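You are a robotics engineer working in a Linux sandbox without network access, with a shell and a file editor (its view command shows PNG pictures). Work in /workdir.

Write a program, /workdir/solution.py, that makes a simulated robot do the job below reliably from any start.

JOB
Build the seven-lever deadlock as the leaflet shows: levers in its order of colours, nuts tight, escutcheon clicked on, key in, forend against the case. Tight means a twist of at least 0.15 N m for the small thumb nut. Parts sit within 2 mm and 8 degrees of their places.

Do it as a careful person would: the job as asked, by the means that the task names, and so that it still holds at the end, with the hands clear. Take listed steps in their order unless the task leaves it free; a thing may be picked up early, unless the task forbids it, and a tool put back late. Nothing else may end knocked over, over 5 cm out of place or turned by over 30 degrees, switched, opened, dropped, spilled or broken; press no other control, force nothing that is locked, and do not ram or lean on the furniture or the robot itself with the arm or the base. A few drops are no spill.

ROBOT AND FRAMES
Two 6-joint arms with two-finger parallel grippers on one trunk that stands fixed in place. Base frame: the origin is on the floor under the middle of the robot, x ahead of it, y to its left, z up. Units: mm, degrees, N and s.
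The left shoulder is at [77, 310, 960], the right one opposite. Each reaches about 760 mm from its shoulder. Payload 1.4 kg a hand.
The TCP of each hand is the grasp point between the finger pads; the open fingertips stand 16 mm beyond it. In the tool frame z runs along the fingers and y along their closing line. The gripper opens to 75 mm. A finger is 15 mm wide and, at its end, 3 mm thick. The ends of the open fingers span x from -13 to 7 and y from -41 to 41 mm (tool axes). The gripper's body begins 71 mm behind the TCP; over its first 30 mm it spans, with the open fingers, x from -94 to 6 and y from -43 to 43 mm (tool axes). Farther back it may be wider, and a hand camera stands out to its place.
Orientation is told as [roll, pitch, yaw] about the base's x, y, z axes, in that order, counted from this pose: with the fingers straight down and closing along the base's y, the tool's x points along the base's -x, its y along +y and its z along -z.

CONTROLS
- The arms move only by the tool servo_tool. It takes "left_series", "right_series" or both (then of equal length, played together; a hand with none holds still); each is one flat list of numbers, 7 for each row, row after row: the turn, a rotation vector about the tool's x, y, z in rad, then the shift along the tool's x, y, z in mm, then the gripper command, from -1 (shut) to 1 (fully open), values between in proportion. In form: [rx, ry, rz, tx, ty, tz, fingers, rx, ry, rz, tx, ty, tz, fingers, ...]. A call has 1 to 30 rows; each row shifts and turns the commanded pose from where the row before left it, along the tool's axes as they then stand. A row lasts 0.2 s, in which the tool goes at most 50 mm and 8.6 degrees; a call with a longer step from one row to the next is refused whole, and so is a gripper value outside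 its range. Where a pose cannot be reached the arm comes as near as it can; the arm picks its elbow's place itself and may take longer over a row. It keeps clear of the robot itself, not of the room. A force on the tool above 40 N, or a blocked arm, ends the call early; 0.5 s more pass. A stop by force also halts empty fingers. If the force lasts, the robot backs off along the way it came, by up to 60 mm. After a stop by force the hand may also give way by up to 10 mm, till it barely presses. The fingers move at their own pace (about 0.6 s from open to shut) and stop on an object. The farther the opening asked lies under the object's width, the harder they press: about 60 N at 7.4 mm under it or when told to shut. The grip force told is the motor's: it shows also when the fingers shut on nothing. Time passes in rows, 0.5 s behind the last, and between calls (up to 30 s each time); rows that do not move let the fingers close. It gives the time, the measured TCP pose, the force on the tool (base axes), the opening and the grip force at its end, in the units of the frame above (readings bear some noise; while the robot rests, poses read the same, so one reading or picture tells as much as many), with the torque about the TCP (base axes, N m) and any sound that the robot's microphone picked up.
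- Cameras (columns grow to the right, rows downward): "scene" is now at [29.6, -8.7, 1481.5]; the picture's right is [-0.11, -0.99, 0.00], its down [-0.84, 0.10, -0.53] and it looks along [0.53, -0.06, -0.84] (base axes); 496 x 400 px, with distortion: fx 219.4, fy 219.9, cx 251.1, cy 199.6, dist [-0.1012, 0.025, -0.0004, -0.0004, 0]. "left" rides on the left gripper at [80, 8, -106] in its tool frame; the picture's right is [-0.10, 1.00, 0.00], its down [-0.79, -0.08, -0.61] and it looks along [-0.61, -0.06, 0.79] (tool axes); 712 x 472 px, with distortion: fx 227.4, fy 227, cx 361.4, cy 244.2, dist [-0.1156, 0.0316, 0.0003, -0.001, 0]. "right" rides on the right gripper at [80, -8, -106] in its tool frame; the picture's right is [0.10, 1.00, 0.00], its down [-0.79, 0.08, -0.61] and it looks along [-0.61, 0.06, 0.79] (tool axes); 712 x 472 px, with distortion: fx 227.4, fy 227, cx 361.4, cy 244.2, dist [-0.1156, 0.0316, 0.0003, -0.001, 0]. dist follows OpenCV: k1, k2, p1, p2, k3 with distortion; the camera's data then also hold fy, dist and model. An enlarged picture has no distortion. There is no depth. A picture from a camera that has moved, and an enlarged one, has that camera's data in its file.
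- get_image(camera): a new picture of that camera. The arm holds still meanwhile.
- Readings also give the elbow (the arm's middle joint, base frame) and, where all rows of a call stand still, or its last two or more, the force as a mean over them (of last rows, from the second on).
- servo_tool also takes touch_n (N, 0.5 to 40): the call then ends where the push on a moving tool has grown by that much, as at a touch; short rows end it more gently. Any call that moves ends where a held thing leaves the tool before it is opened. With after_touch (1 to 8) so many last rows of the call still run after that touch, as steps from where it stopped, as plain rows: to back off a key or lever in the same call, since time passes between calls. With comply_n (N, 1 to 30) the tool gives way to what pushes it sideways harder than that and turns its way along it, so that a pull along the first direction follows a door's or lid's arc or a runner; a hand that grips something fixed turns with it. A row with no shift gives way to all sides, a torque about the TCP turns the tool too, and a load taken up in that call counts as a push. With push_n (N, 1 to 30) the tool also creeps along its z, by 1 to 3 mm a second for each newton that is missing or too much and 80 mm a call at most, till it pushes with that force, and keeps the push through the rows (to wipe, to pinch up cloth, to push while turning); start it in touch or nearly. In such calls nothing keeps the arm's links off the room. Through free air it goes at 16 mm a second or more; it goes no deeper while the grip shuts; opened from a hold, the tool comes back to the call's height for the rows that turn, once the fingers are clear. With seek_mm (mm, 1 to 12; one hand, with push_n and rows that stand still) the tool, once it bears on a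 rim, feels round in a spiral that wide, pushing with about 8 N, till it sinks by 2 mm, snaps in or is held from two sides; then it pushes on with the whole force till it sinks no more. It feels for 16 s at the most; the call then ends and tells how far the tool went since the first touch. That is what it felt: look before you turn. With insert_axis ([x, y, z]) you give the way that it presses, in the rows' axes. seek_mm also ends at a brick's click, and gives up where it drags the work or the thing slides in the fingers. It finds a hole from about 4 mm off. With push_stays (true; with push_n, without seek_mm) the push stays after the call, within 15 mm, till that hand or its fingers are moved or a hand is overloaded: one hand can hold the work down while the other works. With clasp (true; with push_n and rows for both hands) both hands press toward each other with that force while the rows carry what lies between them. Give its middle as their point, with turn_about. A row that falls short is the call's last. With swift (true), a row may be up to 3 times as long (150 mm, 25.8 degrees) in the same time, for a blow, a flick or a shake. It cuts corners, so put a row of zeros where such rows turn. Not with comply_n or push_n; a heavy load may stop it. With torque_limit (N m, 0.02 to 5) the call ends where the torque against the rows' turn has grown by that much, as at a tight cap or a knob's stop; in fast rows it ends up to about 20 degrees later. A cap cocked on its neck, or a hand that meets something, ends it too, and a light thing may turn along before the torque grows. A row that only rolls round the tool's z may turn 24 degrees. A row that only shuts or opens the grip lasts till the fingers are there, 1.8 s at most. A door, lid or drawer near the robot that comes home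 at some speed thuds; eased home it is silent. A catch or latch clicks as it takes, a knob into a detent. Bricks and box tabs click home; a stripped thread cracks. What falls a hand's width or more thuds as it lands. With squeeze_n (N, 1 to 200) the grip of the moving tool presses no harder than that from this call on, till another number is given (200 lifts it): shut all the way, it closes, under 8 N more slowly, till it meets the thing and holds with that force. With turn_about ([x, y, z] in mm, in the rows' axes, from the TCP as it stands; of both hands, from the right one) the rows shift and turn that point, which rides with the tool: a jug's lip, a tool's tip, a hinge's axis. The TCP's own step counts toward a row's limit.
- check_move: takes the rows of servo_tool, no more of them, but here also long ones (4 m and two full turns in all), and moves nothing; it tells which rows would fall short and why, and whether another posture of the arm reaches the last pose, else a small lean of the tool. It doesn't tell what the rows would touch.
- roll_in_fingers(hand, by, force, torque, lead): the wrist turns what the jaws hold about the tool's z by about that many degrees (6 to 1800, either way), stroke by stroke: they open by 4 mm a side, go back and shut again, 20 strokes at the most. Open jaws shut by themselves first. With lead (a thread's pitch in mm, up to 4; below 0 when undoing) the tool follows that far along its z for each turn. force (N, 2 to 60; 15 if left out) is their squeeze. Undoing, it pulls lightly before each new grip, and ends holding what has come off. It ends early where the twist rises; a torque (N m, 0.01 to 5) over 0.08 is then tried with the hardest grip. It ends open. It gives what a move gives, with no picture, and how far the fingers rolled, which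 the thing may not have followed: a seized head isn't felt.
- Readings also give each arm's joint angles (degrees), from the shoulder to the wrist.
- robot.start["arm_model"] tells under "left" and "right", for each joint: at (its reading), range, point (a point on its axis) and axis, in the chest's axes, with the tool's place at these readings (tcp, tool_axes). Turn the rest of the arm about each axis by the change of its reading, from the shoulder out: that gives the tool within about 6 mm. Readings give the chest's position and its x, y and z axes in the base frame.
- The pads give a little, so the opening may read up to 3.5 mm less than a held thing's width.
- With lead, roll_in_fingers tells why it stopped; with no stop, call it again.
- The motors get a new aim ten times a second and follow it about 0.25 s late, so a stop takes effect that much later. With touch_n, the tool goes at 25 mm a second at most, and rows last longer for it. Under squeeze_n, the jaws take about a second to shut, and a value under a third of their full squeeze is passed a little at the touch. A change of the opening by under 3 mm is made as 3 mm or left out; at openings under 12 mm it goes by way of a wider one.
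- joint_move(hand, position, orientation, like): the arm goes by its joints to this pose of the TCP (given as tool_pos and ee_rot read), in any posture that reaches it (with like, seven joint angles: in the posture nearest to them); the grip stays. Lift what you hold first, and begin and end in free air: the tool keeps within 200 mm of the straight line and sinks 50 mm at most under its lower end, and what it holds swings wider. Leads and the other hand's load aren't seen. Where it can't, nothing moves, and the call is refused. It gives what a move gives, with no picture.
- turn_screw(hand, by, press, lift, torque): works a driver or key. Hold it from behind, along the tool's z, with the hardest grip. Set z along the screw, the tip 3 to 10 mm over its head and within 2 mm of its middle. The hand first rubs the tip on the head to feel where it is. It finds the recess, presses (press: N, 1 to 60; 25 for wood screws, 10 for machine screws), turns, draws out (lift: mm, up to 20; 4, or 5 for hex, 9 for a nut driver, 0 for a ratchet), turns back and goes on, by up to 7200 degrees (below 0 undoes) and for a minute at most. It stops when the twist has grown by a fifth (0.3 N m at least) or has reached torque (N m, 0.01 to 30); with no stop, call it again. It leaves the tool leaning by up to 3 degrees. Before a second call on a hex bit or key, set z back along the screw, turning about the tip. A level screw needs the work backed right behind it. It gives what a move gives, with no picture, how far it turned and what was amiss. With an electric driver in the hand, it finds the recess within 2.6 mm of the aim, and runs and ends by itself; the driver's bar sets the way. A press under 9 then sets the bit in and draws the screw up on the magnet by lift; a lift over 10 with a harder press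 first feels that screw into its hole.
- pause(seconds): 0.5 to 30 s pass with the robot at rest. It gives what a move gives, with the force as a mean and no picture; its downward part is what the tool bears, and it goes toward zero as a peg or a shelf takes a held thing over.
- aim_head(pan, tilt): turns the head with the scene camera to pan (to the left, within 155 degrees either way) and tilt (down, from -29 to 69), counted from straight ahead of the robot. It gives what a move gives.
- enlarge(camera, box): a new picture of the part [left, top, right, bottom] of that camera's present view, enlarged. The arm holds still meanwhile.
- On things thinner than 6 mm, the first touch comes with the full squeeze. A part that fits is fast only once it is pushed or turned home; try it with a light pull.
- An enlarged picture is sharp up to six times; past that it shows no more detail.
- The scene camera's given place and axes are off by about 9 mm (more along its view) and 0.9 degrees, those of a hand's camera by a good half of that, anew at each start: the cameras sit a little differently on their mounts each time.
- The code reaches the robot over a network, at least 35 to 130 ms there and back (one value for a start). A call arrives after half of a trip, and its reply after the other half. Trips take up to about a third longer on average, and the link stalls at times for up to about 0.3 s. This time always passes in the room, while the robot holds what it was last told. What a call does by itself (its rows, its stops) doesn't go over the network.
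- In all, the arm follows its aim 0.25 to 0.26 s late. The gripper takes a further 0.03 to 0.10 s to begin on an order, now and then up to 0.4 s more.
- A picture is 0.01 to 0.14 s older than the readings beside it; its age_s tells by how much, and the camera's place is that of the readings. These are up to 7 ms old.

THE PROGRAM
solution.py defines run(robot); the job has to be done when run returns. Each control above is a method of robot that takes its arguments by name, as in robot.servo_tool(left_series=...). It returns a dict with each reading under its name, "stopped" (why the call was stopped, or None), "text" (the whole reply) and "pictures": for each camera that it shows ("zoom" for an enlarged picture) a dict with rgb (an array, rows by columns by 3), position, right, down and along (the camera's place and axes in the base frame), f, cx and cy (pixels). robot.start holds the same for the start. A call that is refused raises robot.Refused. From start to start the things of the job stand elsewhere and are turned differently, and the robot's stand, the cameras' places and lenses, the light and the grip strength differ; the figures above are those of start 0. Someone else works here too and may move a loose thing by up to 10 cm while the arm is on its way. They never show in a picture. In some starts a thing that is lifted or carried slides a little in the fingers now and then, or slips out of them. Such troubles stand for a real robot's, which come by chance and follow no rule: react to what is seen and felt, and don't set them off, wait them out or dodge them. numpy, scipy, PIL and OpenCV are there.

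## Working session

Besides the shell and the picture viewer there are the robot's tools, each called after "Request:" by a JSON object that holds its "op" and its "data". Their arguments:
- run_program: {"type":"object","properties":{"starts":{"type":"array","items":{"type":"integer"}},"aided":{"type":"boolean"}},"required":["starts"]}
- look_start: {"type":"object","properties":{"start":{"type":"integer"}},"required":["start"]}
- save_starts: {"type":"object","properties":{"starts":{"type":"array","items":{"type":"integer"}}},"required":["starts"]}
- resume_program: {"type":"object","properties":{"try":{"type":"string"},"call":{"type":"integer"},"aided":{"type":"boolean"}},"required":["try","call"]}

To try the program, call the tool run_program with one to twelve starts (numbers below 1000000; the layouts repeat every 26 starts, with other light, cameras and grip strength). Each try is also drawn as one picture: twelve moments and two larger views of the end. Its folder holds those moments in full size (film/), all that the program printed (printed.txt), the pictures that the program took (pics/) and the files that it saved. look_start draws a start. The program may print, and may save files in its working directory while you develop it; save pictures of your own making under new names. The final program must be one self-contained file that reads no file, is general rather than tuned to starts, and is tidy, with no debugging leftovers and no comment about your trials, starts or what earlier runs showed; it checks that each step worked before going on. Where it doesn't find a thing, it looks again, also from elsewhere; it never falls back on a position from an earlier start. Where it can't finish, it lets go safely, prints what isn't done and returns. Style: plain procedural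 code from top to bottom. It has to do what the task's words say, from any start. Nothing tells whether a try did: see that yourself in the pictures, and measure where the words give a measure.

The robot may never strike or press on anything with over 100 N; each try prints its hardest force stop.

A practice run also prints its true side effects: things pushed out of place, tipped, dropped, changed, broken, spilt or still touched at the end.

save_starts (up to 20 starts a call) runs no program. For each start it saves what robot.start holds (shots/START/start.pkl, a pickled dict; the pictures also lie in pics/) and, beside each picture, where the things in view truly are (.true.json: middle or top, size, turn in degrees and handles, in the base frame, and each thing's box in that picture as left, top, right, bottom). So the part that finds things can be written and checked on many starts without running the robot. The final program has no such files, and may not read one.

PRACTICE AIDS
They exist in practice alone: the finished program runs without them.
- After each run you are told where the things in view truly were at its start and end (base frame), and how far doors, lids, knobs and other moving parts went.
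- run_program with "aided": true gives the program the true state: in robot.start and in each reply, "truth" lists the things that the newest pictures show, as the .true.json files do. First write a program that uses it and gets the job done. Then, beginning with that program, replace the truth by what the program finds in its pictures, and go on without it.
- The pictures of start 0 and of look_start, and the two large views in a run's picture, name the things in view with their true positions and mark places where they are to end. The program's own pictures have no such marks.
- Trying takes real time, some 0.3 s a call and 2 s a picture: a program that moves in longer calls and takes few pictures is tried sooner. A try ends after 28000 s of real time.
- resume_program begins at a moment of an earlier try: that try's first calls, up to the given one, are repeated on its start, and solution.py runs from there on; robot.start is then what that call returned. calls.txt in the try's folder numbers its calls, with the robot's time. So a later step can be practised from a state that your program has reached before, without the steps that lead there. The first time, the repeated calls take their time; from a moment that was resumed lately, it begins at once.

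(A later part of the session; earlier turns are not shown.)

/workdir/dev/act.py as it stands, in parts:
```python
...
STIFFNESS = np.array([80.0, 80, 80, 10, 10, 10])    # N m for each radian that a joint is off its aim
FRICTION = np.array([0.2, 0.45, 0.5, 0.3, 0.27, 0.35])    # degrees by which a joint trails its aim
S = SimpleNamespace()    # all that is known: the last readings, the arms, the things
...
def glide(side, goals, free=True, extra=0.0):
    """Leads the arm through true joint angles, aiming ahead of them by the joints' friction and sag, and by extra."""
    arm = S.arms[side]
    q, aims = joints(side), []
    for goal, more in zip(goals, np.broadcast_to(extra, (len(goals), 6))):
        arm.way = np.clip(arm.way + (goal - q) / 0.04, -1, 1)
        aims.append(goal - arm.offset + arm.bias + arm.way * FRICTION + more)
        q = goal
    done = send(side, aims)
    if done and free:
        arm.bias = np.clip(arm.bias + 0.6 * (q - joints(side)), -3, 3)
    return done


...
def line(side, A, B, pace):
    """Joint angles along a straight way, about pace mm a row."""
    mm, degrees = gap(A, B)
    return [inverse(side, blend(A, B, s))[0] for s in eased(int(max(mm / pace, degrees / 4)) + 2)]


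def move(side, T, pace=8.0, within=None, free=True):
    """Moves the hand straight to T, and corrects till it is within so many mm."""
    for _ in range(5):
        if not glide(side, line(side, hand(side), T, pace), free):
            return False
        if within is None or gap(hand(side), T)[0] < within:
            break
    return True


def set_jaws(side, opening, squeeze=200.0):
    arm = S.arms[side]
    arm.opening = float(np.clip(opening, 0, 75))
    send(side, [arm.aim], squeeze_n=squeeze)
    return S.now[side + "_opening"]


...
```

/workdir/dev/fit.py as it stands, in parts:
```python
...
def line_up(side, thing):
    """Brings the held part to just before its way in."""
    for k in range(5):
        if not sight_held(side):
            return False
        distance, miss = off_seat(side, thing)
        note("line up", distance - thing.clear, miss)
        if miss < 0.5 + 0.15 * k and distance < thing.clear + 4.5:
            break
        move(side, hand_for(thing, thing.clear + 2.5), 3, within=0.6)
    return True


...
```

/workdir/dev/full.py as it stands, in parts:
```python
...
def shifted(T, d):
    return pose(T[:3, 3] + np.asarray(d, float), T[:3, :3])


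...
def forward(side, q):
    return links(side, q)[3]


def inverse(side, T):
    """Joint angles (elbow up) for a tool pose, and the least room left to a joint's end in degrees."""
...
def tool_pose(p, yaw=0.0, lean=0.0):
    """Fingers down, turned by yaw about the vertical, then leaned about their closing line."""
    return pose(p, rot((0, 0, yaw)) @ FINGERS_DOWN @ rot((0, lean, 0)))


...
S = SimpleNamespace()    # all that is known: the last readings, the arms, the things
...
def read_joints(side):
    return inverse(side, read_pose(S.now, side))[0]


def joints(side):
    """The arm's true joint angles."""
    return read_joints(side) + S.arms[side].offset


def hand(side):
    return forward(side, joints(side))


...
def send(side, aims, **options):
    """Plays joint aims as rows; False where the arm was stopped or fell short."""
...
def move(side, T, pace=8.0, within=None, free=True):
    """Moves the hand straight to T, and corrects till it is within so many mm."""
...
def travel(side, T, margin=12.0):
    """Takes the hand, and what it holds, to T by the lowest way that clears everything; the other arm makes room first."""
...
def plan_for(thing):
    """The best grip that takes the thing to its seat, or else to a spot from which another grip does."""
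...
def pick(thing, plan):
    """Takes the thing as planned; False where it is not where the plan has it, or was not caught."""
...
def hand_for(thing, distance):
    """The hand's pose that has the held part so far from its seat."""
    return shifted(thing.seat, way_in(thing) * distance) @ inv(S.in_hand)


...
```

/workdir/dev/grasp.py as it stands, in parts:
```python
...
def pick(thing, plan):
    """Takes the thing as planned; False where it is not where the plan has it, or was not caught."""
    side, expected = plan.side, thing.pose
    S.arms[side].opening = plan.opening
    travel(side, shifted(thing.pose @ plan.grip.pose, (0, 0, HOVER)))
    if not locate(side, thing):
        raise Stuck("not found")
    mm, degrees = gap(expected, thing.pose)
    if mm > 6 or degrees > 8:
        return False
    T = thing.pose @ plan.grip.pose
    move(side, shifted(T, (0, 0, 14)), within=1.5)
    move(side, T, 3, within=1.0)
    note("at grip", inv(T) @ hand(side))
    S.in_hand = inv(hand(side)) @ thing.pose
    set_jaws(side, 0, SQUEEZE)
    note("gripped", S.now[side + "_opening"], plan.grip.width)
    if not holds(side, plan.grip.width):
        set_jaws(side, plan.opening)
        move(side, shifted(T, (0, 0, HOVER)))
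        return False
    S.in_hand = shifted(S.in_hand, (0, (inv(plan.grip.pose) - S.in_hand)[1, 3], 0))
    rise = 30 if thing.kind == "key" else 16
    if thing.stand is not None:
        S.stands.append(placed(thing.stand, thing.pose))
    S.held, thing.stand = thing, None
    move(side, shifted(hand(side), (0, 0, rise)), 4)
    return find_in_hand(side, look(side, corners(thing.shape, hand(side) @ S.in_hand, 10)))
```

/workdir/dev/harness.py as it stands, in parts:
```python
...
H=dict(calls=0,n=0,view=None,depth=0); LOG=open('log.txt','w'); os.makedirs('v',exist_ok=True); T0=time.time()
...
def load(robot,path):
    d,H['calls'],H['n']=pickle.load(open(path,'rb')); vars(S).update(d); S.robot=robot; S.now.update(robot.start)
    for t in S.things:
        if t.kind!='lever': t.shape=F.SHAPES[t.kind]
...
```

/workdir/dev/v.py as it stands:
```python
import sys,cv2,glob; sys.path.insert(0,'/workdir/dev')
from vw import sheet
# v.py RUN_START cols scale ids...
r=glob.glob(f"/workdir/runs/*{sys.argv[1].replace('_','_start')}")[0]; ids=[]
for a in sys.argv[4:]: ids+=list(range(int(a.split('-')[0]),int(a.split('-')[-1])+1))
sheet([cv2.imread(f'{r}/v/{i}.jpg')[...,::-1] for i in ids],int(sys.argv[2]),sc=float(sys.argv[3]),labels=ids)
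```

View /workdir/pics/m.png

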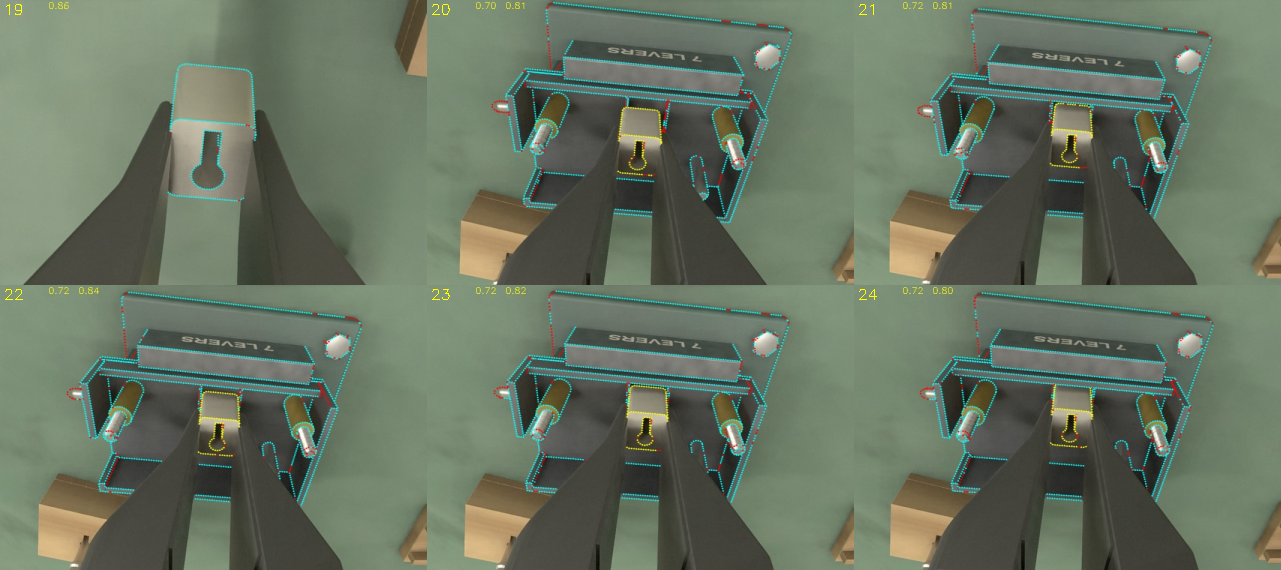

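```bash
cd /workdir; cat >> dev/harness.py <<'E'
GL=[]
_glide=F.glide
def glide(side,goals,free=True,extra=0.0):
    arm=S.arms[side]; q0=F.joints(side); a0=arm.aim.copy(); b0=arm.bias.copy(); r=_glide(side,goals,free,extra); q1=F.joints(side)
    with open('glide.txt','a') as f, np.printoptions(precision=2,floatmode='fixed',sign=' '):
        print(H['calls'],side[0],len(goals),'F' if free else 'C','want',goals[-1]-q0,'err',q1-goals[-1],'lag',arm.aim-F.read_joints(side),'mm',(F.hand(side)-F.forward(side,goals[-1]))[:3,3].round(1),'f',np.array(S.now[side+'_wrist_force']).round(0),file=f)
    return r
F.glide=glide
E
cat > solution.py <<'E'
import sys; sys.path.insert(0,'/workdir/dev')
from harness import *
@guard
def run(robot):
    load(robot,'/workdir/runs/011_start4/cp_54.pkl')
    t=S.order[0]; plan=F.plan_for(t); F.pick(t,plan); side=plan.side
    F.travel(side, F.shifted(F.hand_for(t, t.clear + 4), (0, 0, 16)))
    rng=np.random.default_rng(0); T=F.hand(side)
    for k in range(14):
        F.move(side,F.shifted(T,rng.normal(0,2.5,3)),3,within=0.6)
E
```

```text
(no output)
```

Request:
{"op": "resume_program", "data": {"try": "011_start4", "call": 54}}

```text
start 4: the program ran to its end; ended at 190 s after 80 calls; force stops 0; side effects: lev ward is still touched; picture: runs/013_start4/film.png
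truly, at the start (base frame, mm): deadlock slide middle [294.0, 26.0, 751.0], turned 102.0 degrees; key guide middle [452.0, -313.0, 751.0], turned 174.0 degrees; deadlock lever middle [365.0, 241.0, 759.0], turned 179.0 degrees; deadlock lever middle [513.0, 305.0, 759.0], turned -177.0 degrees; deadlock lever middle [371.0, 357.0, 759.0], turned 178.0 degrees; deadlock lever middle [526.0, 190.0, 759.0], turned -172.0 degrees; deadlock lever middle [362.0, 183.0, 759.0], turned 174.0 degrees; deadlock lever middle [368.0, 299.0, 759.0], turned 178.0 degrees; deadlock lever middle [520.0, 247.0, 759.0], turned -172.0 degrees; deadlock cover middle [344.0, -174.0, 760.0], turned -121.0 degrees; deadlock key middle [538.0, -81.0, 781.0], turned -104.0 degrees; deadlock forend middle [547.0, -292.0, 763.0], turned -98.0 degrees; small thumb nut middle [262.0, -148.0, 745.0], turned -124.0 degrees; small thumb nut middle [476.0, -383.0, 745.0], turned -64.0 degrees; keyhole escutcheon middle [373.0, -308.0, 746.0], turned -67.0 degrees; cover rest middle [344.0, -174.0, 749.0], turned -121.0 degrees
truly, at the end (base frame, mm): deadlock slide middle [294.0, 26.0, 751.0], turned 102.0 degrees; key guide middle [425.0, -4.0, 801.0], turned -90.0 degrees; deadlock lever middle [365.0, 241.0, 759.0], turned 179.0 degrees; deadlock lever middle [513.0, 305.0, 759.0], turned -177.0 degrees; deadlock lever middle [371.0, 357.0, 759.0], turned 178.0 degrees; deadlock lever middle [526.0, 190.0, 759.0], turned -172.0 degrees; deadlock lever middle [362.0, 183.0, 759.0], turned 174.0 degrees; deadlock lever middle [368.0, 299.0, 759.0], turned 178.0 degrees; deadlock lever middle [520.0, 247.0, 759.0], turned -172.0 degrees; deadlock cover middle [344.0, -174.0, 760.0], turned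 -121.0 degrees; deadlock key middle [538.0, -81.0, 781.0], turned -104.0 degrees; deadlock forend middle [547.0, -292.0, 763.0], turned -98.0 degrees; small thumb nut middle [262.0, -148.0, 745.0], turned -124.0 degrees; small thumb nut middle [476.0, -383.0, 745.0], turned -64.0 degrees; keyhole escutcheon middle [373.0, -308.0, 746.0], turned -67.0 degrees; key stand middle [535.0, -80.0, 754.0], turned -104.0 degrees
```

```bash
cd /workdir; sed 's/  */ /g' runs/013_start4/glide.txt | head -60
```

```text
55 r 29 F want [-36.28 5.84 -5.09 38.73 -5.50 85.43] err [ 0.01 0.09 -0.78 0.61 -0.14 0.12] lag [-0.16 0.19 0.15 -0.23 -0.25 0.11] mm [ 2.30 0.20 2.50] f [-0.00 -0.00 1.00]
57 r 5 F want [ 0.03 2.76 1.80 -4.49 0.14 -4.88] err [-0.02 -0.22 0.66 -0.25 0.27 -0.19] lag [ 0.02 0.44 0.18 -0.34 -0.04 -0.35] mm [-2.90 -0.50 -1.10] f [-1.00 0.00 0.00]
58 r 2 F want [ 0.02 0.22 -0.66 0.25 -0.27 0.19] err [ 0.03 -0.02 -0.22 -0.02 -0.28 -0.15] lag [ 0.08 0.37 -0.34 0.18 -0.19 0.43] mm [ 1.60 0.80 1.10] f [-2.00 0.00 -0.00]
59 r 2 F want [-0.03 0.02 0.22 0.02 0.28 0.15] err [ 0.10 0.18 0.38 0.12 0.21 0.01] lag [-0.17 0.18 0.19 0.05 0.02 0.36] mm [-3.70 0.60 -2.70] f [-2.00 -0.00 -2.00]
60 r 2 F want [-0.10 -0.18 -0.38 -0.12 -0.21 -0.01] err [-0.17 -0.09 -0.69 -0.31 -0.06 0.16] lag [-0.05 -0.55 0.04 -0.19 -0.37 0.10] mm [ 6.20 -1.90 3.20] f [-3.00 0.00 -1.00]
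61 r 2 F want [ 0.17 0.09 0.69 0.31 0.06 -0.16] err [ 0.09 0.00 0.36 0.35 -0.08 -0.21] lag [ 0.19 0.31 0.40 -0.07 0.11 -0.22] mm [-4.00 1.40 -1.30] f [ 1.00 0.00 -0.00]
62 r 6 F want [-0.09 1.75 0.31 -2.78 0.08 0.21] err [-0.16 -0.06 0.35 -0.30 0.14 0.17] lag [-0.02 0.37 0.19 -0.23 0.05 0.22] mm [-0.90 -1.40 -0.90] f [-1.00 0.00 -0.00]
63 r 2 F want [ 0.16 0.06 -0.35 0.30 -0.14 -0.17] err [ 0.21 0.22 -0.80 0.40 -0.17 -0.08] lag [ 0.11 0.12 0.13 -0.15 -0.26 -0.33] mm [ 3.00 1.50 1.50] f [-2.00 0.00 1.00]
64 r 3 F want [-0.21 -0.22 0.80 -0.40 0.17 0.08] err [-0.08 0.03 0.13 0.02 0.25 0.24] lag [-0.12 -0.72 0.69 -0.61 -0.04 0.08] mm [-1.00 -1.20 -0.90] f [-1.00 1.00 0.00]
65 r 2 F want [ 0.08 -0.03 -0.13 -0.02 -0.25 -0.24] err [ 0.16 -0.16 -0.31 -0.28 -0.42 -0.32] lag [ 0.08 -0.55 0.04 -0.33 -0.06 -0.19] mm [ 3.70 1.80 2.50] f [-1.00 0.00 -0.00]
66 r 3 F want [-0.16 0.16 0.31 0.28 0.42 0.32] err [-0.11 -0.05 0.67 0.17 0.11 0.20] lag [-0.14 0.33 0.25 -0.01 0.20 0.19] mm [-5.00 -0.40 -2.10] f [ 1.00 0.00 1.00]
68 r 6 F want [ 0.00 -2.03 -0.73 2.77 0.00 0.00] err [-0.02 -0.16 -0.15 -0.32 0.23 0.41] lag [-0.17 -0.42 -0.33 0.38 0.02 -0.14] mm [ 3.00 -1.20 1.40] f [-0.00 0.00 -2.00]
71 r 33 F want [ 44.49 26.03 -56.85 30.44 0.35 -52.57] err [ 0.17 0.37 -0.68 0.42 0.08 -0.66] lag [ 0.06 0.04 1.28 -0.77 0.03 -0.02] mm [-0.50 0.60 -0.20] f [-1.00 -1.00 1.00]
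72 r 2 F want [-0.05 -0.01 -0.34 0.35 0.00 -0.05] err [-0.01 0.44 -0.68 0.47 -0.01 -0.22] lag [-0.12 -0.40 0.69 -0.47 0.07 -0.06] mm [-0.00 -0.30 -0.60] f [-5.00 -3.00 1.00]
73 r 2 F want [ 0.01 -0.44 0.68 -0.47 0.01 0.22] err [-0.01 -0.19 0.71 -0.42 0.16 0.29] lag [-0.05 -0.79 0.71 -0.46 -0.09 0.26] mm [-0.40 -0.80 -1.50] f [-1.00 0.00 -0.00]
74 r 2 F want [ 0.01 0.19 -0.71 0.42 -0.16 -0.29] err [-0.23 0.02 0.38 -0.11 -0.28 -0.34] lag [ 0.24 0.02 -0.39 0.08 -0.29 0.01] mm [-0.30 -1.80 -1.60] f [-7.00 -5.00 -0.00]
75 r 2 F want [ 0.23 -0.02 -0.38 0.11 0.28 0.34] err [ 0.12 -0.21 -0.03 -0.11 -0.02 0.22] lag [ 0.16 0.01 -0.20 0.15 0.16 0.36] mm [ 0.30 1.60 1.80] f [ 5.00 3.00 -1.00]
76 r 2 F want [-0.12 0.21 0.03 0.11 0.02 -0.22] err [-0.14 -0.10 0.45 -0.30 0.10 -0.24] lag [-0.06 0.26 -0.28 0.40 0.05 -0.02] mm [ 0.50 -1.60 -1.10] f [ 1.00 0.00 0.00]
77 r 2 F want [ 0.05 -0.18 0.27 -0.14 -0.10 0.15] err [ 0.14 0.17 -0.27 0.27 -0.12 0.44] lag [-0.00 -0.86 0.78 -0.59 -0.33 0.15] mm [-1.30 1.30 -0.10] f [ 2.00 2.00 1.00]
78 r 2 F want [-0.14 -0.17 0.27 -0.27 0.12 -0.44] err [-0.09 -0.26 0.61 -0.24 0.17 0.01] lag [-0.11 -0.53 0.07 -0.24 -0.01 -0.38] mm [-0.10 -1.60 -0.40] f [-5.00 -4.00 0.00]
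79 r 2 F want [ 0.09 0.26 -0.61 0.24 -0.17 -0.01] err [ 0.24 -0.09 0.05 -0.07 -0.16 -0.16] lag [ 0.02 0.35 -0.74 0.33 -0.32 -0.22] mm [-1.30 1.90 0.50] f [-7.00 -5.00 0.00]
80 r 2 F want [-0.24 0.09 -0.05 0.07 0.16 0.16] err [-0.16 0.03 -0.53 0.14 -0.01 0.05] lag [-0.13 0.29 -0.19 0.17 0.16 0.37] mm [ 2.20 0.00 1.90] f [-4.00 -1.00 -1.00]
81 r 2 F want [ 0.16 -0.03 0.53 -0.14 0.01 -0.05] err [ 0.09 0.16 0.40 -0.11 -0.02 -0.22] lag [ 0.12 -0.15 0.19 -0.27 0.18 0.20] mm [-1.90 -0.60 -2.80] f [-6.00 -6.00 -0.00]
82 r 4 F want [ 0.05 2.23 -4.48 1.80 0.02 0.36] err [ 0.01 -0.35 -0.06 0.01 0.12 0.22] lag [ 0.15 0.56 -0.59 0.28 0.06 0.30] mm [ 1.00 0.60 3.00] f [-1.00 -2.00 0.00]
83 r 3 F want [-0.01 0.35 0.06 -0.01 -0.12 -0.22] err [-0.01 0.01 0.36 -0.07 -0.07 -0.12] lag [ 0.11 0.41 -0.27 0.26 -0.37 -0.19] mm [-1.10 -0.80 -1.50] f [ 2.00 2.00 -0.00]
84 r 2 F want [ 0.01 -0.01 -0.36 0.07 0.07 0.12] err [-0.01 0.47 -0.90 0.52 -0.06 0.19] lag [ 0.17 -0.18 0.07 -0.20 0.12 0.28] mm [ 0.30 0.50 -0.00] f [-0.00 -0.00 0.00]
85 r 2 F want [ 0.01 -0.47 0.90 -0.52 0.06 -0.19] err [ 0.04 -0.49 1.18 -1.00 0.08 -0.25] lag [ 0.12 -0.28 -0.47 0.41 0.10 -0.10] mm [ 0.20 0.10 -1.20] f [ 3.00 2.00 -0.00]
86 r 2 F want [-0.04 0.49 -1.18 1.00 -0.08 0.25] err [-0.03 -0.34 0.59 -0.45 -0.13 0.27] lag [-0.05 0.76 -1.59 1.06 -0.28 0.23] mm [ 0.10 0.40 0.20] f [ 0.00 1.00 -2.00]
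87 r 4 F want [ 0.11 -3.32 6.14 -2.63 0.13 -0.19] err [ 0.03 -0.01 -0.10 0.08 0.14 -0.07] lag [ 0.13 -0.26 -0.25 0.19 0.07 -0.29] mm [ 0.20 -0.10 0.50] f [ 2.00 2.00 -0.00]
88 r 3 F want [ 0.24 -0.50 1.83 -1.30 -0.14 0.34] err [ 0.02 0.20 -0.60 0.42 -0.14 -0.18] lag [ 0.12 -0.47 0.30 -0.19 -0.27 0.56] mm [ 0.00 0.60 1.00] f [ 2.00 2.00 -1.00]
89 r 2 F want [-0.02 -0.20 0.60 -0.42 0.14 0.18] err [-0.12 -0.14 0.32 -0.05 0.01 0.17] lag [ 0.14 -0.25 -0.25 0.02 0.20 0.31] mm [-0.10 -1.20 -0.10] f [ 1.00 2.00 -0.00]
90 r 2 F want [ 0.12 0.14 -0.32 0.05 -0.01 -0.17] err [ 0.04 0.07 -0.96 0.27 0.14 -0.05] lag [ 0.16 0.53 -0.17 0.09 -0.00 -0.27] mm [ 2.50 1.70 3.20] f [-0.00 -1.00 0.00]
91 r 3 F want [-0.04 -0.07 0.96 -0.27 -0.14 0.05] err [-0.01 -0.02 0.76 -0.29 -0.05 -0.13] lag [ 0.00 -0.16 -0.30 0.13 -0.37 0.27] mm [-1.80 -1.40 -2.80] f [ 2.00 1.00 -1.00]
92 r 3 F want [ 0.01 0.02 -0.76 0.29 0.05 0.13] err [ 0.07 0.02 -1.19 0.81 -0.03 0.27] lag [ 0.00 0.06 0.19 -0.19 -0.01 0.21] mm [ 1.20 1.90 4.80] f [ 5.00 4.00 0.00]
93 r 3 F want [-0.41 1.04 -1.40 0.72 0.03 -0.61] err [-0.13 0.14 -0.11 0.19 -0.01 -0.13] lag [-0.12 0.42 -0.18 -0.06 0.18 -0.24] mm [ 0.10 -1.30 -0.60] f [-1.00 -1.00 0.00]
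94 r 2 F want [ 0.13 -0.14 0.11 -0.19 0.01 0.13] err [ 0.10 -0.11 0.42 -0.40 0.05 0.10] lag [ 0.12 -0.32 0.35 -0.18 0.13 0.30] mm [-0.40 0.60 -1.00] f [ 0.00 0.00 -1.00]
95 r 2 F want [-0.10 0.11 -0.42 0.40 -0.05 -0.10] err [-0.18 0.15 0.19 0.01 -0.19 -0.49] lag [-0.06 0.39 -0.67 0.25 0.01 0.13] mm [-0.40 -1.80 -1.80] f [-5.00 -5.00 -0.00]
96 r 2 F want [ 0.18 -0.15 -0.19 -0.01 0.19 0.49] err [ 0.12 -0.08 -0.43 0.25 0.15 0.13] lag [ 0.15 -0.37 -0.16 -0.03 0.11 0.51] mm [ 0.50 1.10 2.30] f [-1.00 -2.00 -0.00]
97 r 2 F want [-0.12 0.08 0.43 -0.25 -0.15 -0.13] err [-0.17 -0.15 1.06 -0.77 -0.33 0.03] lag [-0.04 0.63 -0.40 0.27 -0.04 -0.17] mm [-0.70 -1.00 -3.20] f [ 1.00 1.00 1.00]
98 r 4 F want [ 0.33 2.36 -5.49 2.99 0.33 0.14] err [ 0.10 0.48 -1.36 0.95 0.29 0.20] lag [ 0.20 0.11 0.39 -0.39 0.08 0.34] mm [ 0.50 0.50 1.70] f [-3.00 -2.00 -0.00]
99 r 2 F want [-0.10 -0.48 1.36 -0.95 -0.29 -0.20] err [-0.26 -0.04 0.34 -0.23 -0.27 -0.26] lag [ 0.10 -0.56 0.51 -0.37 -0.08 -0.01] mm [ 0.60 -1.50 -1.00] f [ 6.00 6.00 -1.00]
100 r 2 F want [ 0.26 0.04 -0.34 0.23 0.27 0.26] err [ 0.24 0.11 -0.62 0.45 0.26 0.15] lag [ 0.15 -0.22 0.26 -0.31 0.09 0.43] mm [-0.40 1.40 1.70] f [ 2.00 1.00 0.00]
101 r 2 F want [-0.24 -0.11 0.62 -0.45 -0.26 -0.15] err [-0.03 -0.15 0.90 -0.44 -0.08 -0.04] lag [-0.12 -0.49 0.12 -0.29 -0.26 -0.17] mm [-1.30 -1.10 -2.40] f [ 1.00 2.00 -1.00]
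102 r 2 F want [ 0.03 0.15 -0.90 0.44 0.08 0.04] err [ 0.05 0.01 0.04 -0.09 0.13 -0.05] lag [-0.01 0.34 -0.57 0.22 0.11 0.22] mm [ 0.10 0.10 -0.40] f [-0.00 -0.00 -0.00]
103 r 3 F want [-0.59 -0.35 0.36 0.02 -0.13 -0.49] err [-0.04 -0.03 0.05 0.60 -0.13 0.04] lag [-0.12 -0.53 0.40 -0.42 -0.24 -0.20] mm [-2.20 -1.50 0.50] f [ 1.00 2.00 -1.00]
104 r 2 F want [ 0.04 0.03 -0.05 -0.60 0.13 -0.04] err [ 0.00 -0.09 -0.50 -0.47 0.20 -0.18] lag [ 0.06 -0.13 0.35 -0.31 0.04 -0.00] mm [ 3.90 2.00 2.20] f [ 7.00 4.00 -0.00]
105 r 3 F want [-0.00 0.09 0.50 0.47 -0.20 0.18] err [ 0.05 0.39 0.48 0.39 -0.07 0.21] lag [-0.00 0.02 0.24 -0.29 -0.35 0.41] mm [-4.20 -2.20 -4.60] f [-1.00 -1.00 0.00]
106 r 4 F want [-0.05 -0.39 -0.48 -0.39 0.07 -0.21] err [-0.16 -0.61 -0.35 -0.75 -0.10 -0.23] lag [-0.01 -0.11 -0.22 0.02 0.16 0.03] mm [ 5.70 2.70 5.80] f [-8.00 -4.00 -0.00]
107 r 4 F want [ 0.16 0.61 0.35 0.75 0.10 0.23] err [ 0.06 0.51 0.45 0.67 0.16 0.32] lag [ 0.27 0.03 0.19 -0.35 0.06 0.32] mm [-5.00 -3.40 -5.30] f [-6.00 -4.00 0.00]
108 r 4 F want [ 0.19 -0.36 -0.14 -1.14 -0.16 -0.07] err [ 0.08 -0.39 -0.70 -0.40 -0.13 -0.10] lag [ 0.22 -0.27 0.08 -0.29 -0.29 -0.06] mm [ 4.00 4.10 5.60] f [-5.00 -4.00 -0.00]
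109 r 4 F want [-0.08 0.39 0.70 0.40 0.13 0.10] err [-0.12 0.03 1.09 0.15 0.14 0.25] lag [-0.03 0.44 -0.30 0.01 0.06 0.26] mm [-3.60 -4.20 -4.30] f [-8.00 -4.00 -0.00]
110 r 4 F want [ 0.12 -0.03 -1.09 -0.15 -0.14 -0.25] err [ 0.22 0.34 -1.22 -0.17 -0.16 -0.16] lag [ 0.10 -0.26 0.36 -0.37 -0.26 -0.18] mm [ 2.70 4.80 1.90] f [ 5.00 3.00 -0.00]
111 r 3 F want [-0.22 -0.34 1.22 0.17 0.16 0.16] err [-0.07 -0.80 1.69 -0.48 0.10 0.13] lag [-0.15 0.15 -0.82 0.64 0.12 0.33] mm [-2.20 -2.60 -0.30] f [ 8.00 6.00 -1.00]
112 r 3 F want [ 0.07 0.80 -1.69 0.48 -0.10 -0.13] err [ 0.13 0.71 -1.60 0.84 -0.08 -0.07] lag [ 0.02 0.02 0.46 -0.39 -0.30 -0.25] mm [ 0.50 1.90 0.90] f [-2.00 -1.00 -0.00]
113 r 4 F want [ 0.05 -2.89 5.31 -2.37 0.08 0.25] err [-0.00 -0.45 1.29 -0.84 -0.00 -0.00] lag [ 0.15 -0.14 -0.47 0.19 0.18 0.42] mm [-1.00 -0.70 -1.80] f [ 6.00 4.00 -0.00]
114 r 2 F want [ 0.00 0.45 -1.29 0.84 0.00 0.00] err [ 0.03 -0.21 0.41 -0.42 0.02 0.03] lag [ 0.12 0.79 -1.37 0.87 0.17 0.39] mm [ 0.30 0.40 -0.10] f [-2.00 -1.00 0.00]
115 r 2 F want [ 0.05 0.33 -0.43 0.32 -0.02 0.04] err [-0.07 0.53 -1.21 0.76 -0.05 -0.08] lag [ 0.21 0.18 -0.00 -0.06 0.11 0.48] mm [ 1.00 0.10 0.90] f [-7.00 -5.00 -0.00]
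116 r 2 F want [ 0.07 -0.53 1.21 -0.76 0.05 0.08] err [ 0.01 -0.15 0.46 -0.35 0.13 0.01] lag [ 0.17 -0.36 0.05 -0.01 0.09 0.44] mm [-0.00 -0.40 -0.80] f [ 0.00 1.00 -0.00]
117 r 2 F want [-0.01 0.15 -0.46 0.35 -0.13 -0.01] err [-0.14 0.56 -1.21 0.90 -0.17 0.06] lag [ 0.27 -0.08 0.45 -0.45 -0.23 0.30] mm [ 0.60 -0.30 0.70] f [-5.00 -4.00 0.00]
118 r 2 F want [ 0.14 -0.56 1.21 -0.90 0.17 -0.06] err [ 0.08 -0.25 0.88 -0.67 0.14 -0.21] lag [ 0.17 -0.51 0.09 -0.02 0.11 0.04] mm [-0.60 -0.30 -1.80] f [ 2.00 1.00 0.00]
```

```bash
cd /workdir; cat > solution.py <<'E'
import sys; sys.path.insert(0,'/workdir/dev')
from harness import *
def trial(side,T,name,prof,n=8):
    rng=np.random.default_rng(1); arm=S.arms[side]; E=[]; Q=[]
    for k in range(n):
        G=F.shifted(T,rng.normal(0,1.5,3)); g=F.inverse(side,G)[0]
        F.send(side,[g-arm.offset+p for p in prof(side,G)])
        E.append((F.hand(side)-G)[:3,3]); Q.append(F.joints(side)-g)
    with np.printoptions(precision=2): print(name,'mean',np.mean(E,0),'sd',np.std(E,0),'qsd',np.std(Q,0))
def down(side,G):
    d=F.inverse(side,F.shifted(G,(0,0,5)))[0]-F.inverse(side,G)[0]
    return np.where(d>0.02,1,-1)
def oneway(n,amp):
    return lambda side,G:[down(side,G)*F.FRICTION*amp*s for s in [1,1,*(1-np.arange(1,n+1)/n)]]
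def dither(n,hold,a0,a1):
    return lambda side,G:[F.FRICTION*np.array([1,1,-1,1,1,1])*(a0+(a1-a0)*(k//hold)/(n//hold-1))*(-1)**(k//hold) for k in range(n)]+[np.zeros(6)]
@guard
def run(robot):
    load(robot,'/workdir/runs/011_start4/cp_54.pkl')
    side='right'
    for T in (F.tool_pose((452,-313,800),84),F.tool_pose((415,0,840),0)):
        F.travel(side,T); print(F.joints(side))
        trial(side,T,'plain',lambda s,G:[np.zeros(6)]*2)
        trial(side,T,'one 3 x3',oneway(3,3))
        trial(side,T,'one 6 x3',oneway(6,3))
        trial(side,T,'one 4 x5',oneway(4,5))
        trial(side,T,'dith 14/1',dither(14,1,2.2,0.6))
        trial(side,T,'dith 16/2',dither(16,2,1.6,0.5))
        trial(side,T,'dith 28/2',dither(28,2,1.6,0.5))
E
```

```text
(no output)
```

Request:
{"op": "resume_program", "data": {"try": "011_start4", "call": 54}}

```text
start 4: the program ran to its end; ended at 429 s after 114 calls; force stops 0; side effects: none; picture: runs/014_start4/film.png
truly, at the start (base frame, mm): deadlock slide middle [294.0, 26.0, 751.0], turned 102.0 degrees; key guide middle [452.0, -313.0, 751.0], turned 174.0 degrees; deadlock lever middle [365.0, 241.0, 759.0], turned 179.0 degrees; deadlock lever middle [513.0, 305.0, 759.0], turned -177.0 degrees; deadlock lever middle [371.0, 357.0, 759.0], turned 178.0 degrees; deadlock lever middle [526.0, 190.0, 759.0], turned -172.0 degrees; deadlock lever middle [362.0, 183.0, 759.0], turned 174.0 degrees; deadlock lever middle [368.0, 299.0, 759.0], turned 178.0 degrees; deadlock lever middle [520.0, 247.0, 759.0], turned -172.0 degrees; deadlock cover middle [344.0, -174.0, 760.0], turned -121.0 degrees; deadlock key middle [538.0, -81.0, 781.0], turned -104.0 degrees; deadlock forend middle [547.0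, -292.0, 763.0], turned -98.0 degrees; small thumb nut middle [262.0, -148.0, 745.0], turned -124.0 degrees; small thumb nut middle [476.0, -383.0, 745.0], turned -64.0 degrees; keyhole escutcheon middle [373.0, -308.0, 746.0], turned -67.0 degrees; cover rest middle [344.0, -174.0, 749.0], turned -121.0 degrees
truly, at the end (base frame, mm): deadlock slide middle [294.0, 26.0, 751.0], turned 102.0 degrees; key guide middle [452.0, -313.0, 751.0], turned 174.0 degrees; deadlock lever middle [365.0, 241.0, 759.0], turned 179.0 degrees; deadlock lever middle [513.0, 305.0, 759.0], turned -177.0 degrees; deadlock lever middle [371.0, 357.0, 759.0], turned 178.0 degrees; deadlock lever middle [526.0, 190.0, 759.0], turned -172.0 degrees; deadlock lever middle [362.0, 183.0, 759.0], turned 174.0 degrees; deadlock lever middle [368.0, 299.0, 759.0], turned 178.0 degrees; deadlock lever middle [520.0, 247.0, 759.0], turned -172.0 degrees; deadlock cover middle [344.0, -174.0, 760.0], turned -121.0 degrees; deadlock key middle [538.0, -81.0, 781.0], turned -104.0 degrees; deadlock forend middle [547.0, -292.0, 763.0], turned -98.0 degrees; small thumb nut middle [262.0, -148.0, 745.0], turned -124.0 degrees; small thumb nut middle [476.0, -383.0, 745.0], turned -64.0 degrees; keyhole escutcheon middle [373.0, -308.0, 746.0], turned -67.0 degrees; key stand middle [535.0, -80.0, 754.0], turned -104.0 degrees
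[  4.4  37.7  96.4  45.7  89.6 -79.8]
plain mean [-0.56 -0.06 -1.18] sd [1.01 0.44 1.2 ] qsd [0.05 0.15 0.17 0.07 0.04 0.11]
one 3 x3 mean [ 1.92 -0.54  2.61] sd [0.46 0.42 0.44] qsd [0.07 0.14 0.16 0.16 0.04 0.12]
one 6 x3 mean [ 2.13 -0.02  3.24] sd [0.44 0.26 0.15] qsd [0.05 0.09 0.12 0.1  0.04 0.12]
one 4 x5 mean [ 1.87 -0.48  3.09] sd [0.61 0.44 0.44] qsd [0.09 0.07 0.13 0.14 0.1  0.13]
dith 14/1 mean [ 0.07 -0.54 -0.06] sd [0.58 0.42 0.73] qsd [0.05 0.12 0.15 0.1  0.08 0.07]
dith 16/2 mean [-0.07 -0.38 -1.09] sd [0.14 0.33 0.39] qsd [0.05 0.09 0.09 0.13 0.1  0.06]
dith 28/2 mean [-0.06 -0.75 -1.43] sd [0.6  0.17 0.53] qsd [0.05 0.08 0.12 0.12 0.08 0.09]
[36.9 59.1 48.5 72.5 89.7 36.8]
plain mean [-0.72 -1.57 -1.21] sd [0.47 0.55 1.15] qsd [0.08 0.23 0.24 0.12 0.02 0.09]
one 3 x3 mean [ 0.27 -1.7   2.21] sd [0.41 0.36 1.09] qsd [0.04 0.18 0.29 0.19 0.08 0.11]
one 6 x3 mean [ 0.58 -1.88  2.5 ] sd [0.84 0.27 1.26] qsd [0.07 0.21 0.6  0.42 0.11 0.2 ]
one 4 x5 mean [ 1.21 -3.4   3.04] sd [0.33 0.77 0.57] qsd [0.08 0.12 0.31 0.22 0.09 0.09]
dith 14/1 mean [ 0.25 -3.15 -0.01] sd [0.49 0.68 1.23] qsd [0.07 0.08 0.28 0.17 0.08 0.07]
dith 16/2 mean [-0.03 -3.62 -0.16] sd [0.79 0.54 1.3 ] qsd [0.08 0.11 0.35 0.25 0.11 0.1 ]
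dith 28/2 mean [ 0.37 -3.66  0.95] sd [0.56 0.33 0.71] qsd [0.04 0.16 0.37 0.27 0.06 0.08]
```

```bash
cd /workdir; python3 - <<'E'
import json,glob
f=sorted(glob.glob('shots/4/pics/*scene*.true.json')+glob.glob('start0/pics/*.true.json')+glob.glob('shots/0/pics/*scene*.true.json'))[0]
d=json.load(open(f)); print(f); print(json.dumps(d[:2] if isinstance(d,list) else d)[:900])
s=open('dev/act.py').read()
s=s.replace("FRICTION = np.array([0.2, 0.45, 0.5, 0.3, 0.27, 0.35])","FRICTION = np.array([0.14, 0.38, 0.32, 0.25, 0.18, 0.26])")
old=s[s.index("def move(side"):s.index("def set_jaws")]
new='''def settle(side, T):
    """Brings the hand to T from close by, with a fading shake that frees the joints from their friction."""
    arm, goal = S.arms[side], inverse(side, T)[0]
    shake = [FRICTION * (1, 1, -1, 1, 1, 1) * size * (-1) ** k for k, size in enumerate(np.linspace(2.3, 0.7, 8)) for _ in range(2)]
    arm.way = np.zeros(6)
    done = send(side, [goal - arm.offset + arm.bias + step for step in (*shake, 0)])
    if done:
        arm.bias = np.clip(arm.bias + 0.7 * (goal - joints(side)), -3, 3)
    return done


def move(side, T, pace=8.0, within=None):
    """Moves the hand straight to T, and corrects till it is within so many mm."""
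    if gap(hand(side), T)[0] > 4 or within is None:
        if not glide(side, line(side, hand(side), T, pace)):
            return False
    for _ in range(3):
        if within is None or gap(hand(side), T)[0] < within:
            break
        if not settle(side, T):
            return False
    return True


'''
s=s.replace(old,new)
s=s.replace("arm.bias + 0.6 * (q - joints(side))","arm.bias + 0.4 * (q - joints(side))")
open('dev/act.py','w').write(s)
s=open('dev/fit.py').read()
s=s.replace("if miss < 0.5 + 0.15 * k and","if miss < 0.7 + 0.2 * k and").replace("3, within=0.6)","3, within=0.9)")
open('dev/fit.py','w').write(s)
s=open('dev/grasp.py').read()
s=s.replace("move(side, T, 3, within=1.0)","move(side, T, 3, within=1.3)")
open('dev/grasp.py','w').write(s)
E
```

```text
shots/0/pics/000_scene.true.json
{"time_s": 0.0, "things": [{"name": "deadlock slide", "centre": [428.0, -296.0, 751.0], "size": [107.0, 26.0, 23.0], "yaw": 108.0, "tilt": 0, "foot_top_z": [740.0, 763.0], "box": [303, 202, 330, 217]}, {"name": "key guide", "centre": [450.0, -3.0, 751.0], "size": [16.0, 18.0, 22.0], "yaw": -79.0, "tilt": 0, "foot_top_z": [740.0, 762.0], "box": [239, 206, 244, 214]}, {"name": "deadlock lever", "centre": [428.0, 257.0, 759.0], "size": [62.0, 24.0, 3.0], "yaw": -160.0, "tilt": 0, "foot_top_z": [758.0, 761.0], "box": [169, 213, 178, 228]}, {"name": "deadlock lever", "centre": [596.0, 258.0, 759.0], "size": [62.0, 24.0, 3.0], "yaw": 164.0, "tilt": 0, "foot_top_z": [758.0, 761.0], "box": [172, 178, 180, 191]}, {"name": "deadlock lever", "centre": [391.0, 367.0, 759.0], "size": [62.0, 24.0, 3.0], "yaw": -161.0, "tilt": 0, "foot_top_z": [758.0, 761.0], "box": [139, 224, 148, 240]}, {"name": "dea
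```

```bash
cd /workdir; ls runs/011_start4/v | head -50 | tr '\n' ' '; python3 dev/v.py 11_4 2 1.0 8 9 13 14
```

```text
1.jpg 1.pkl 10.jpg 10.pkl 11.jpg 11.pkl 12.jpg 12.pkl 13.jpg 13.pkl 14.jpg 14.pkl 15.jpg 15.pkl 16.jpg 16.pkl 17.jpg 17.pkl 18.jpg 18.pkl 19.jpg 19.pkl 2.jpg 2.pkl 20.jpg 20.pkl 21.jpg 21.pkl 22.jpg 22.pkl 3.jpg 3.pkl 4.jpg 4.pkl 5.jpg 5.pkl 6.jpg 6.pkl 7.jpg 7.pkl 8.jpg 8.pkl 9.jpg 9.pkl 
```

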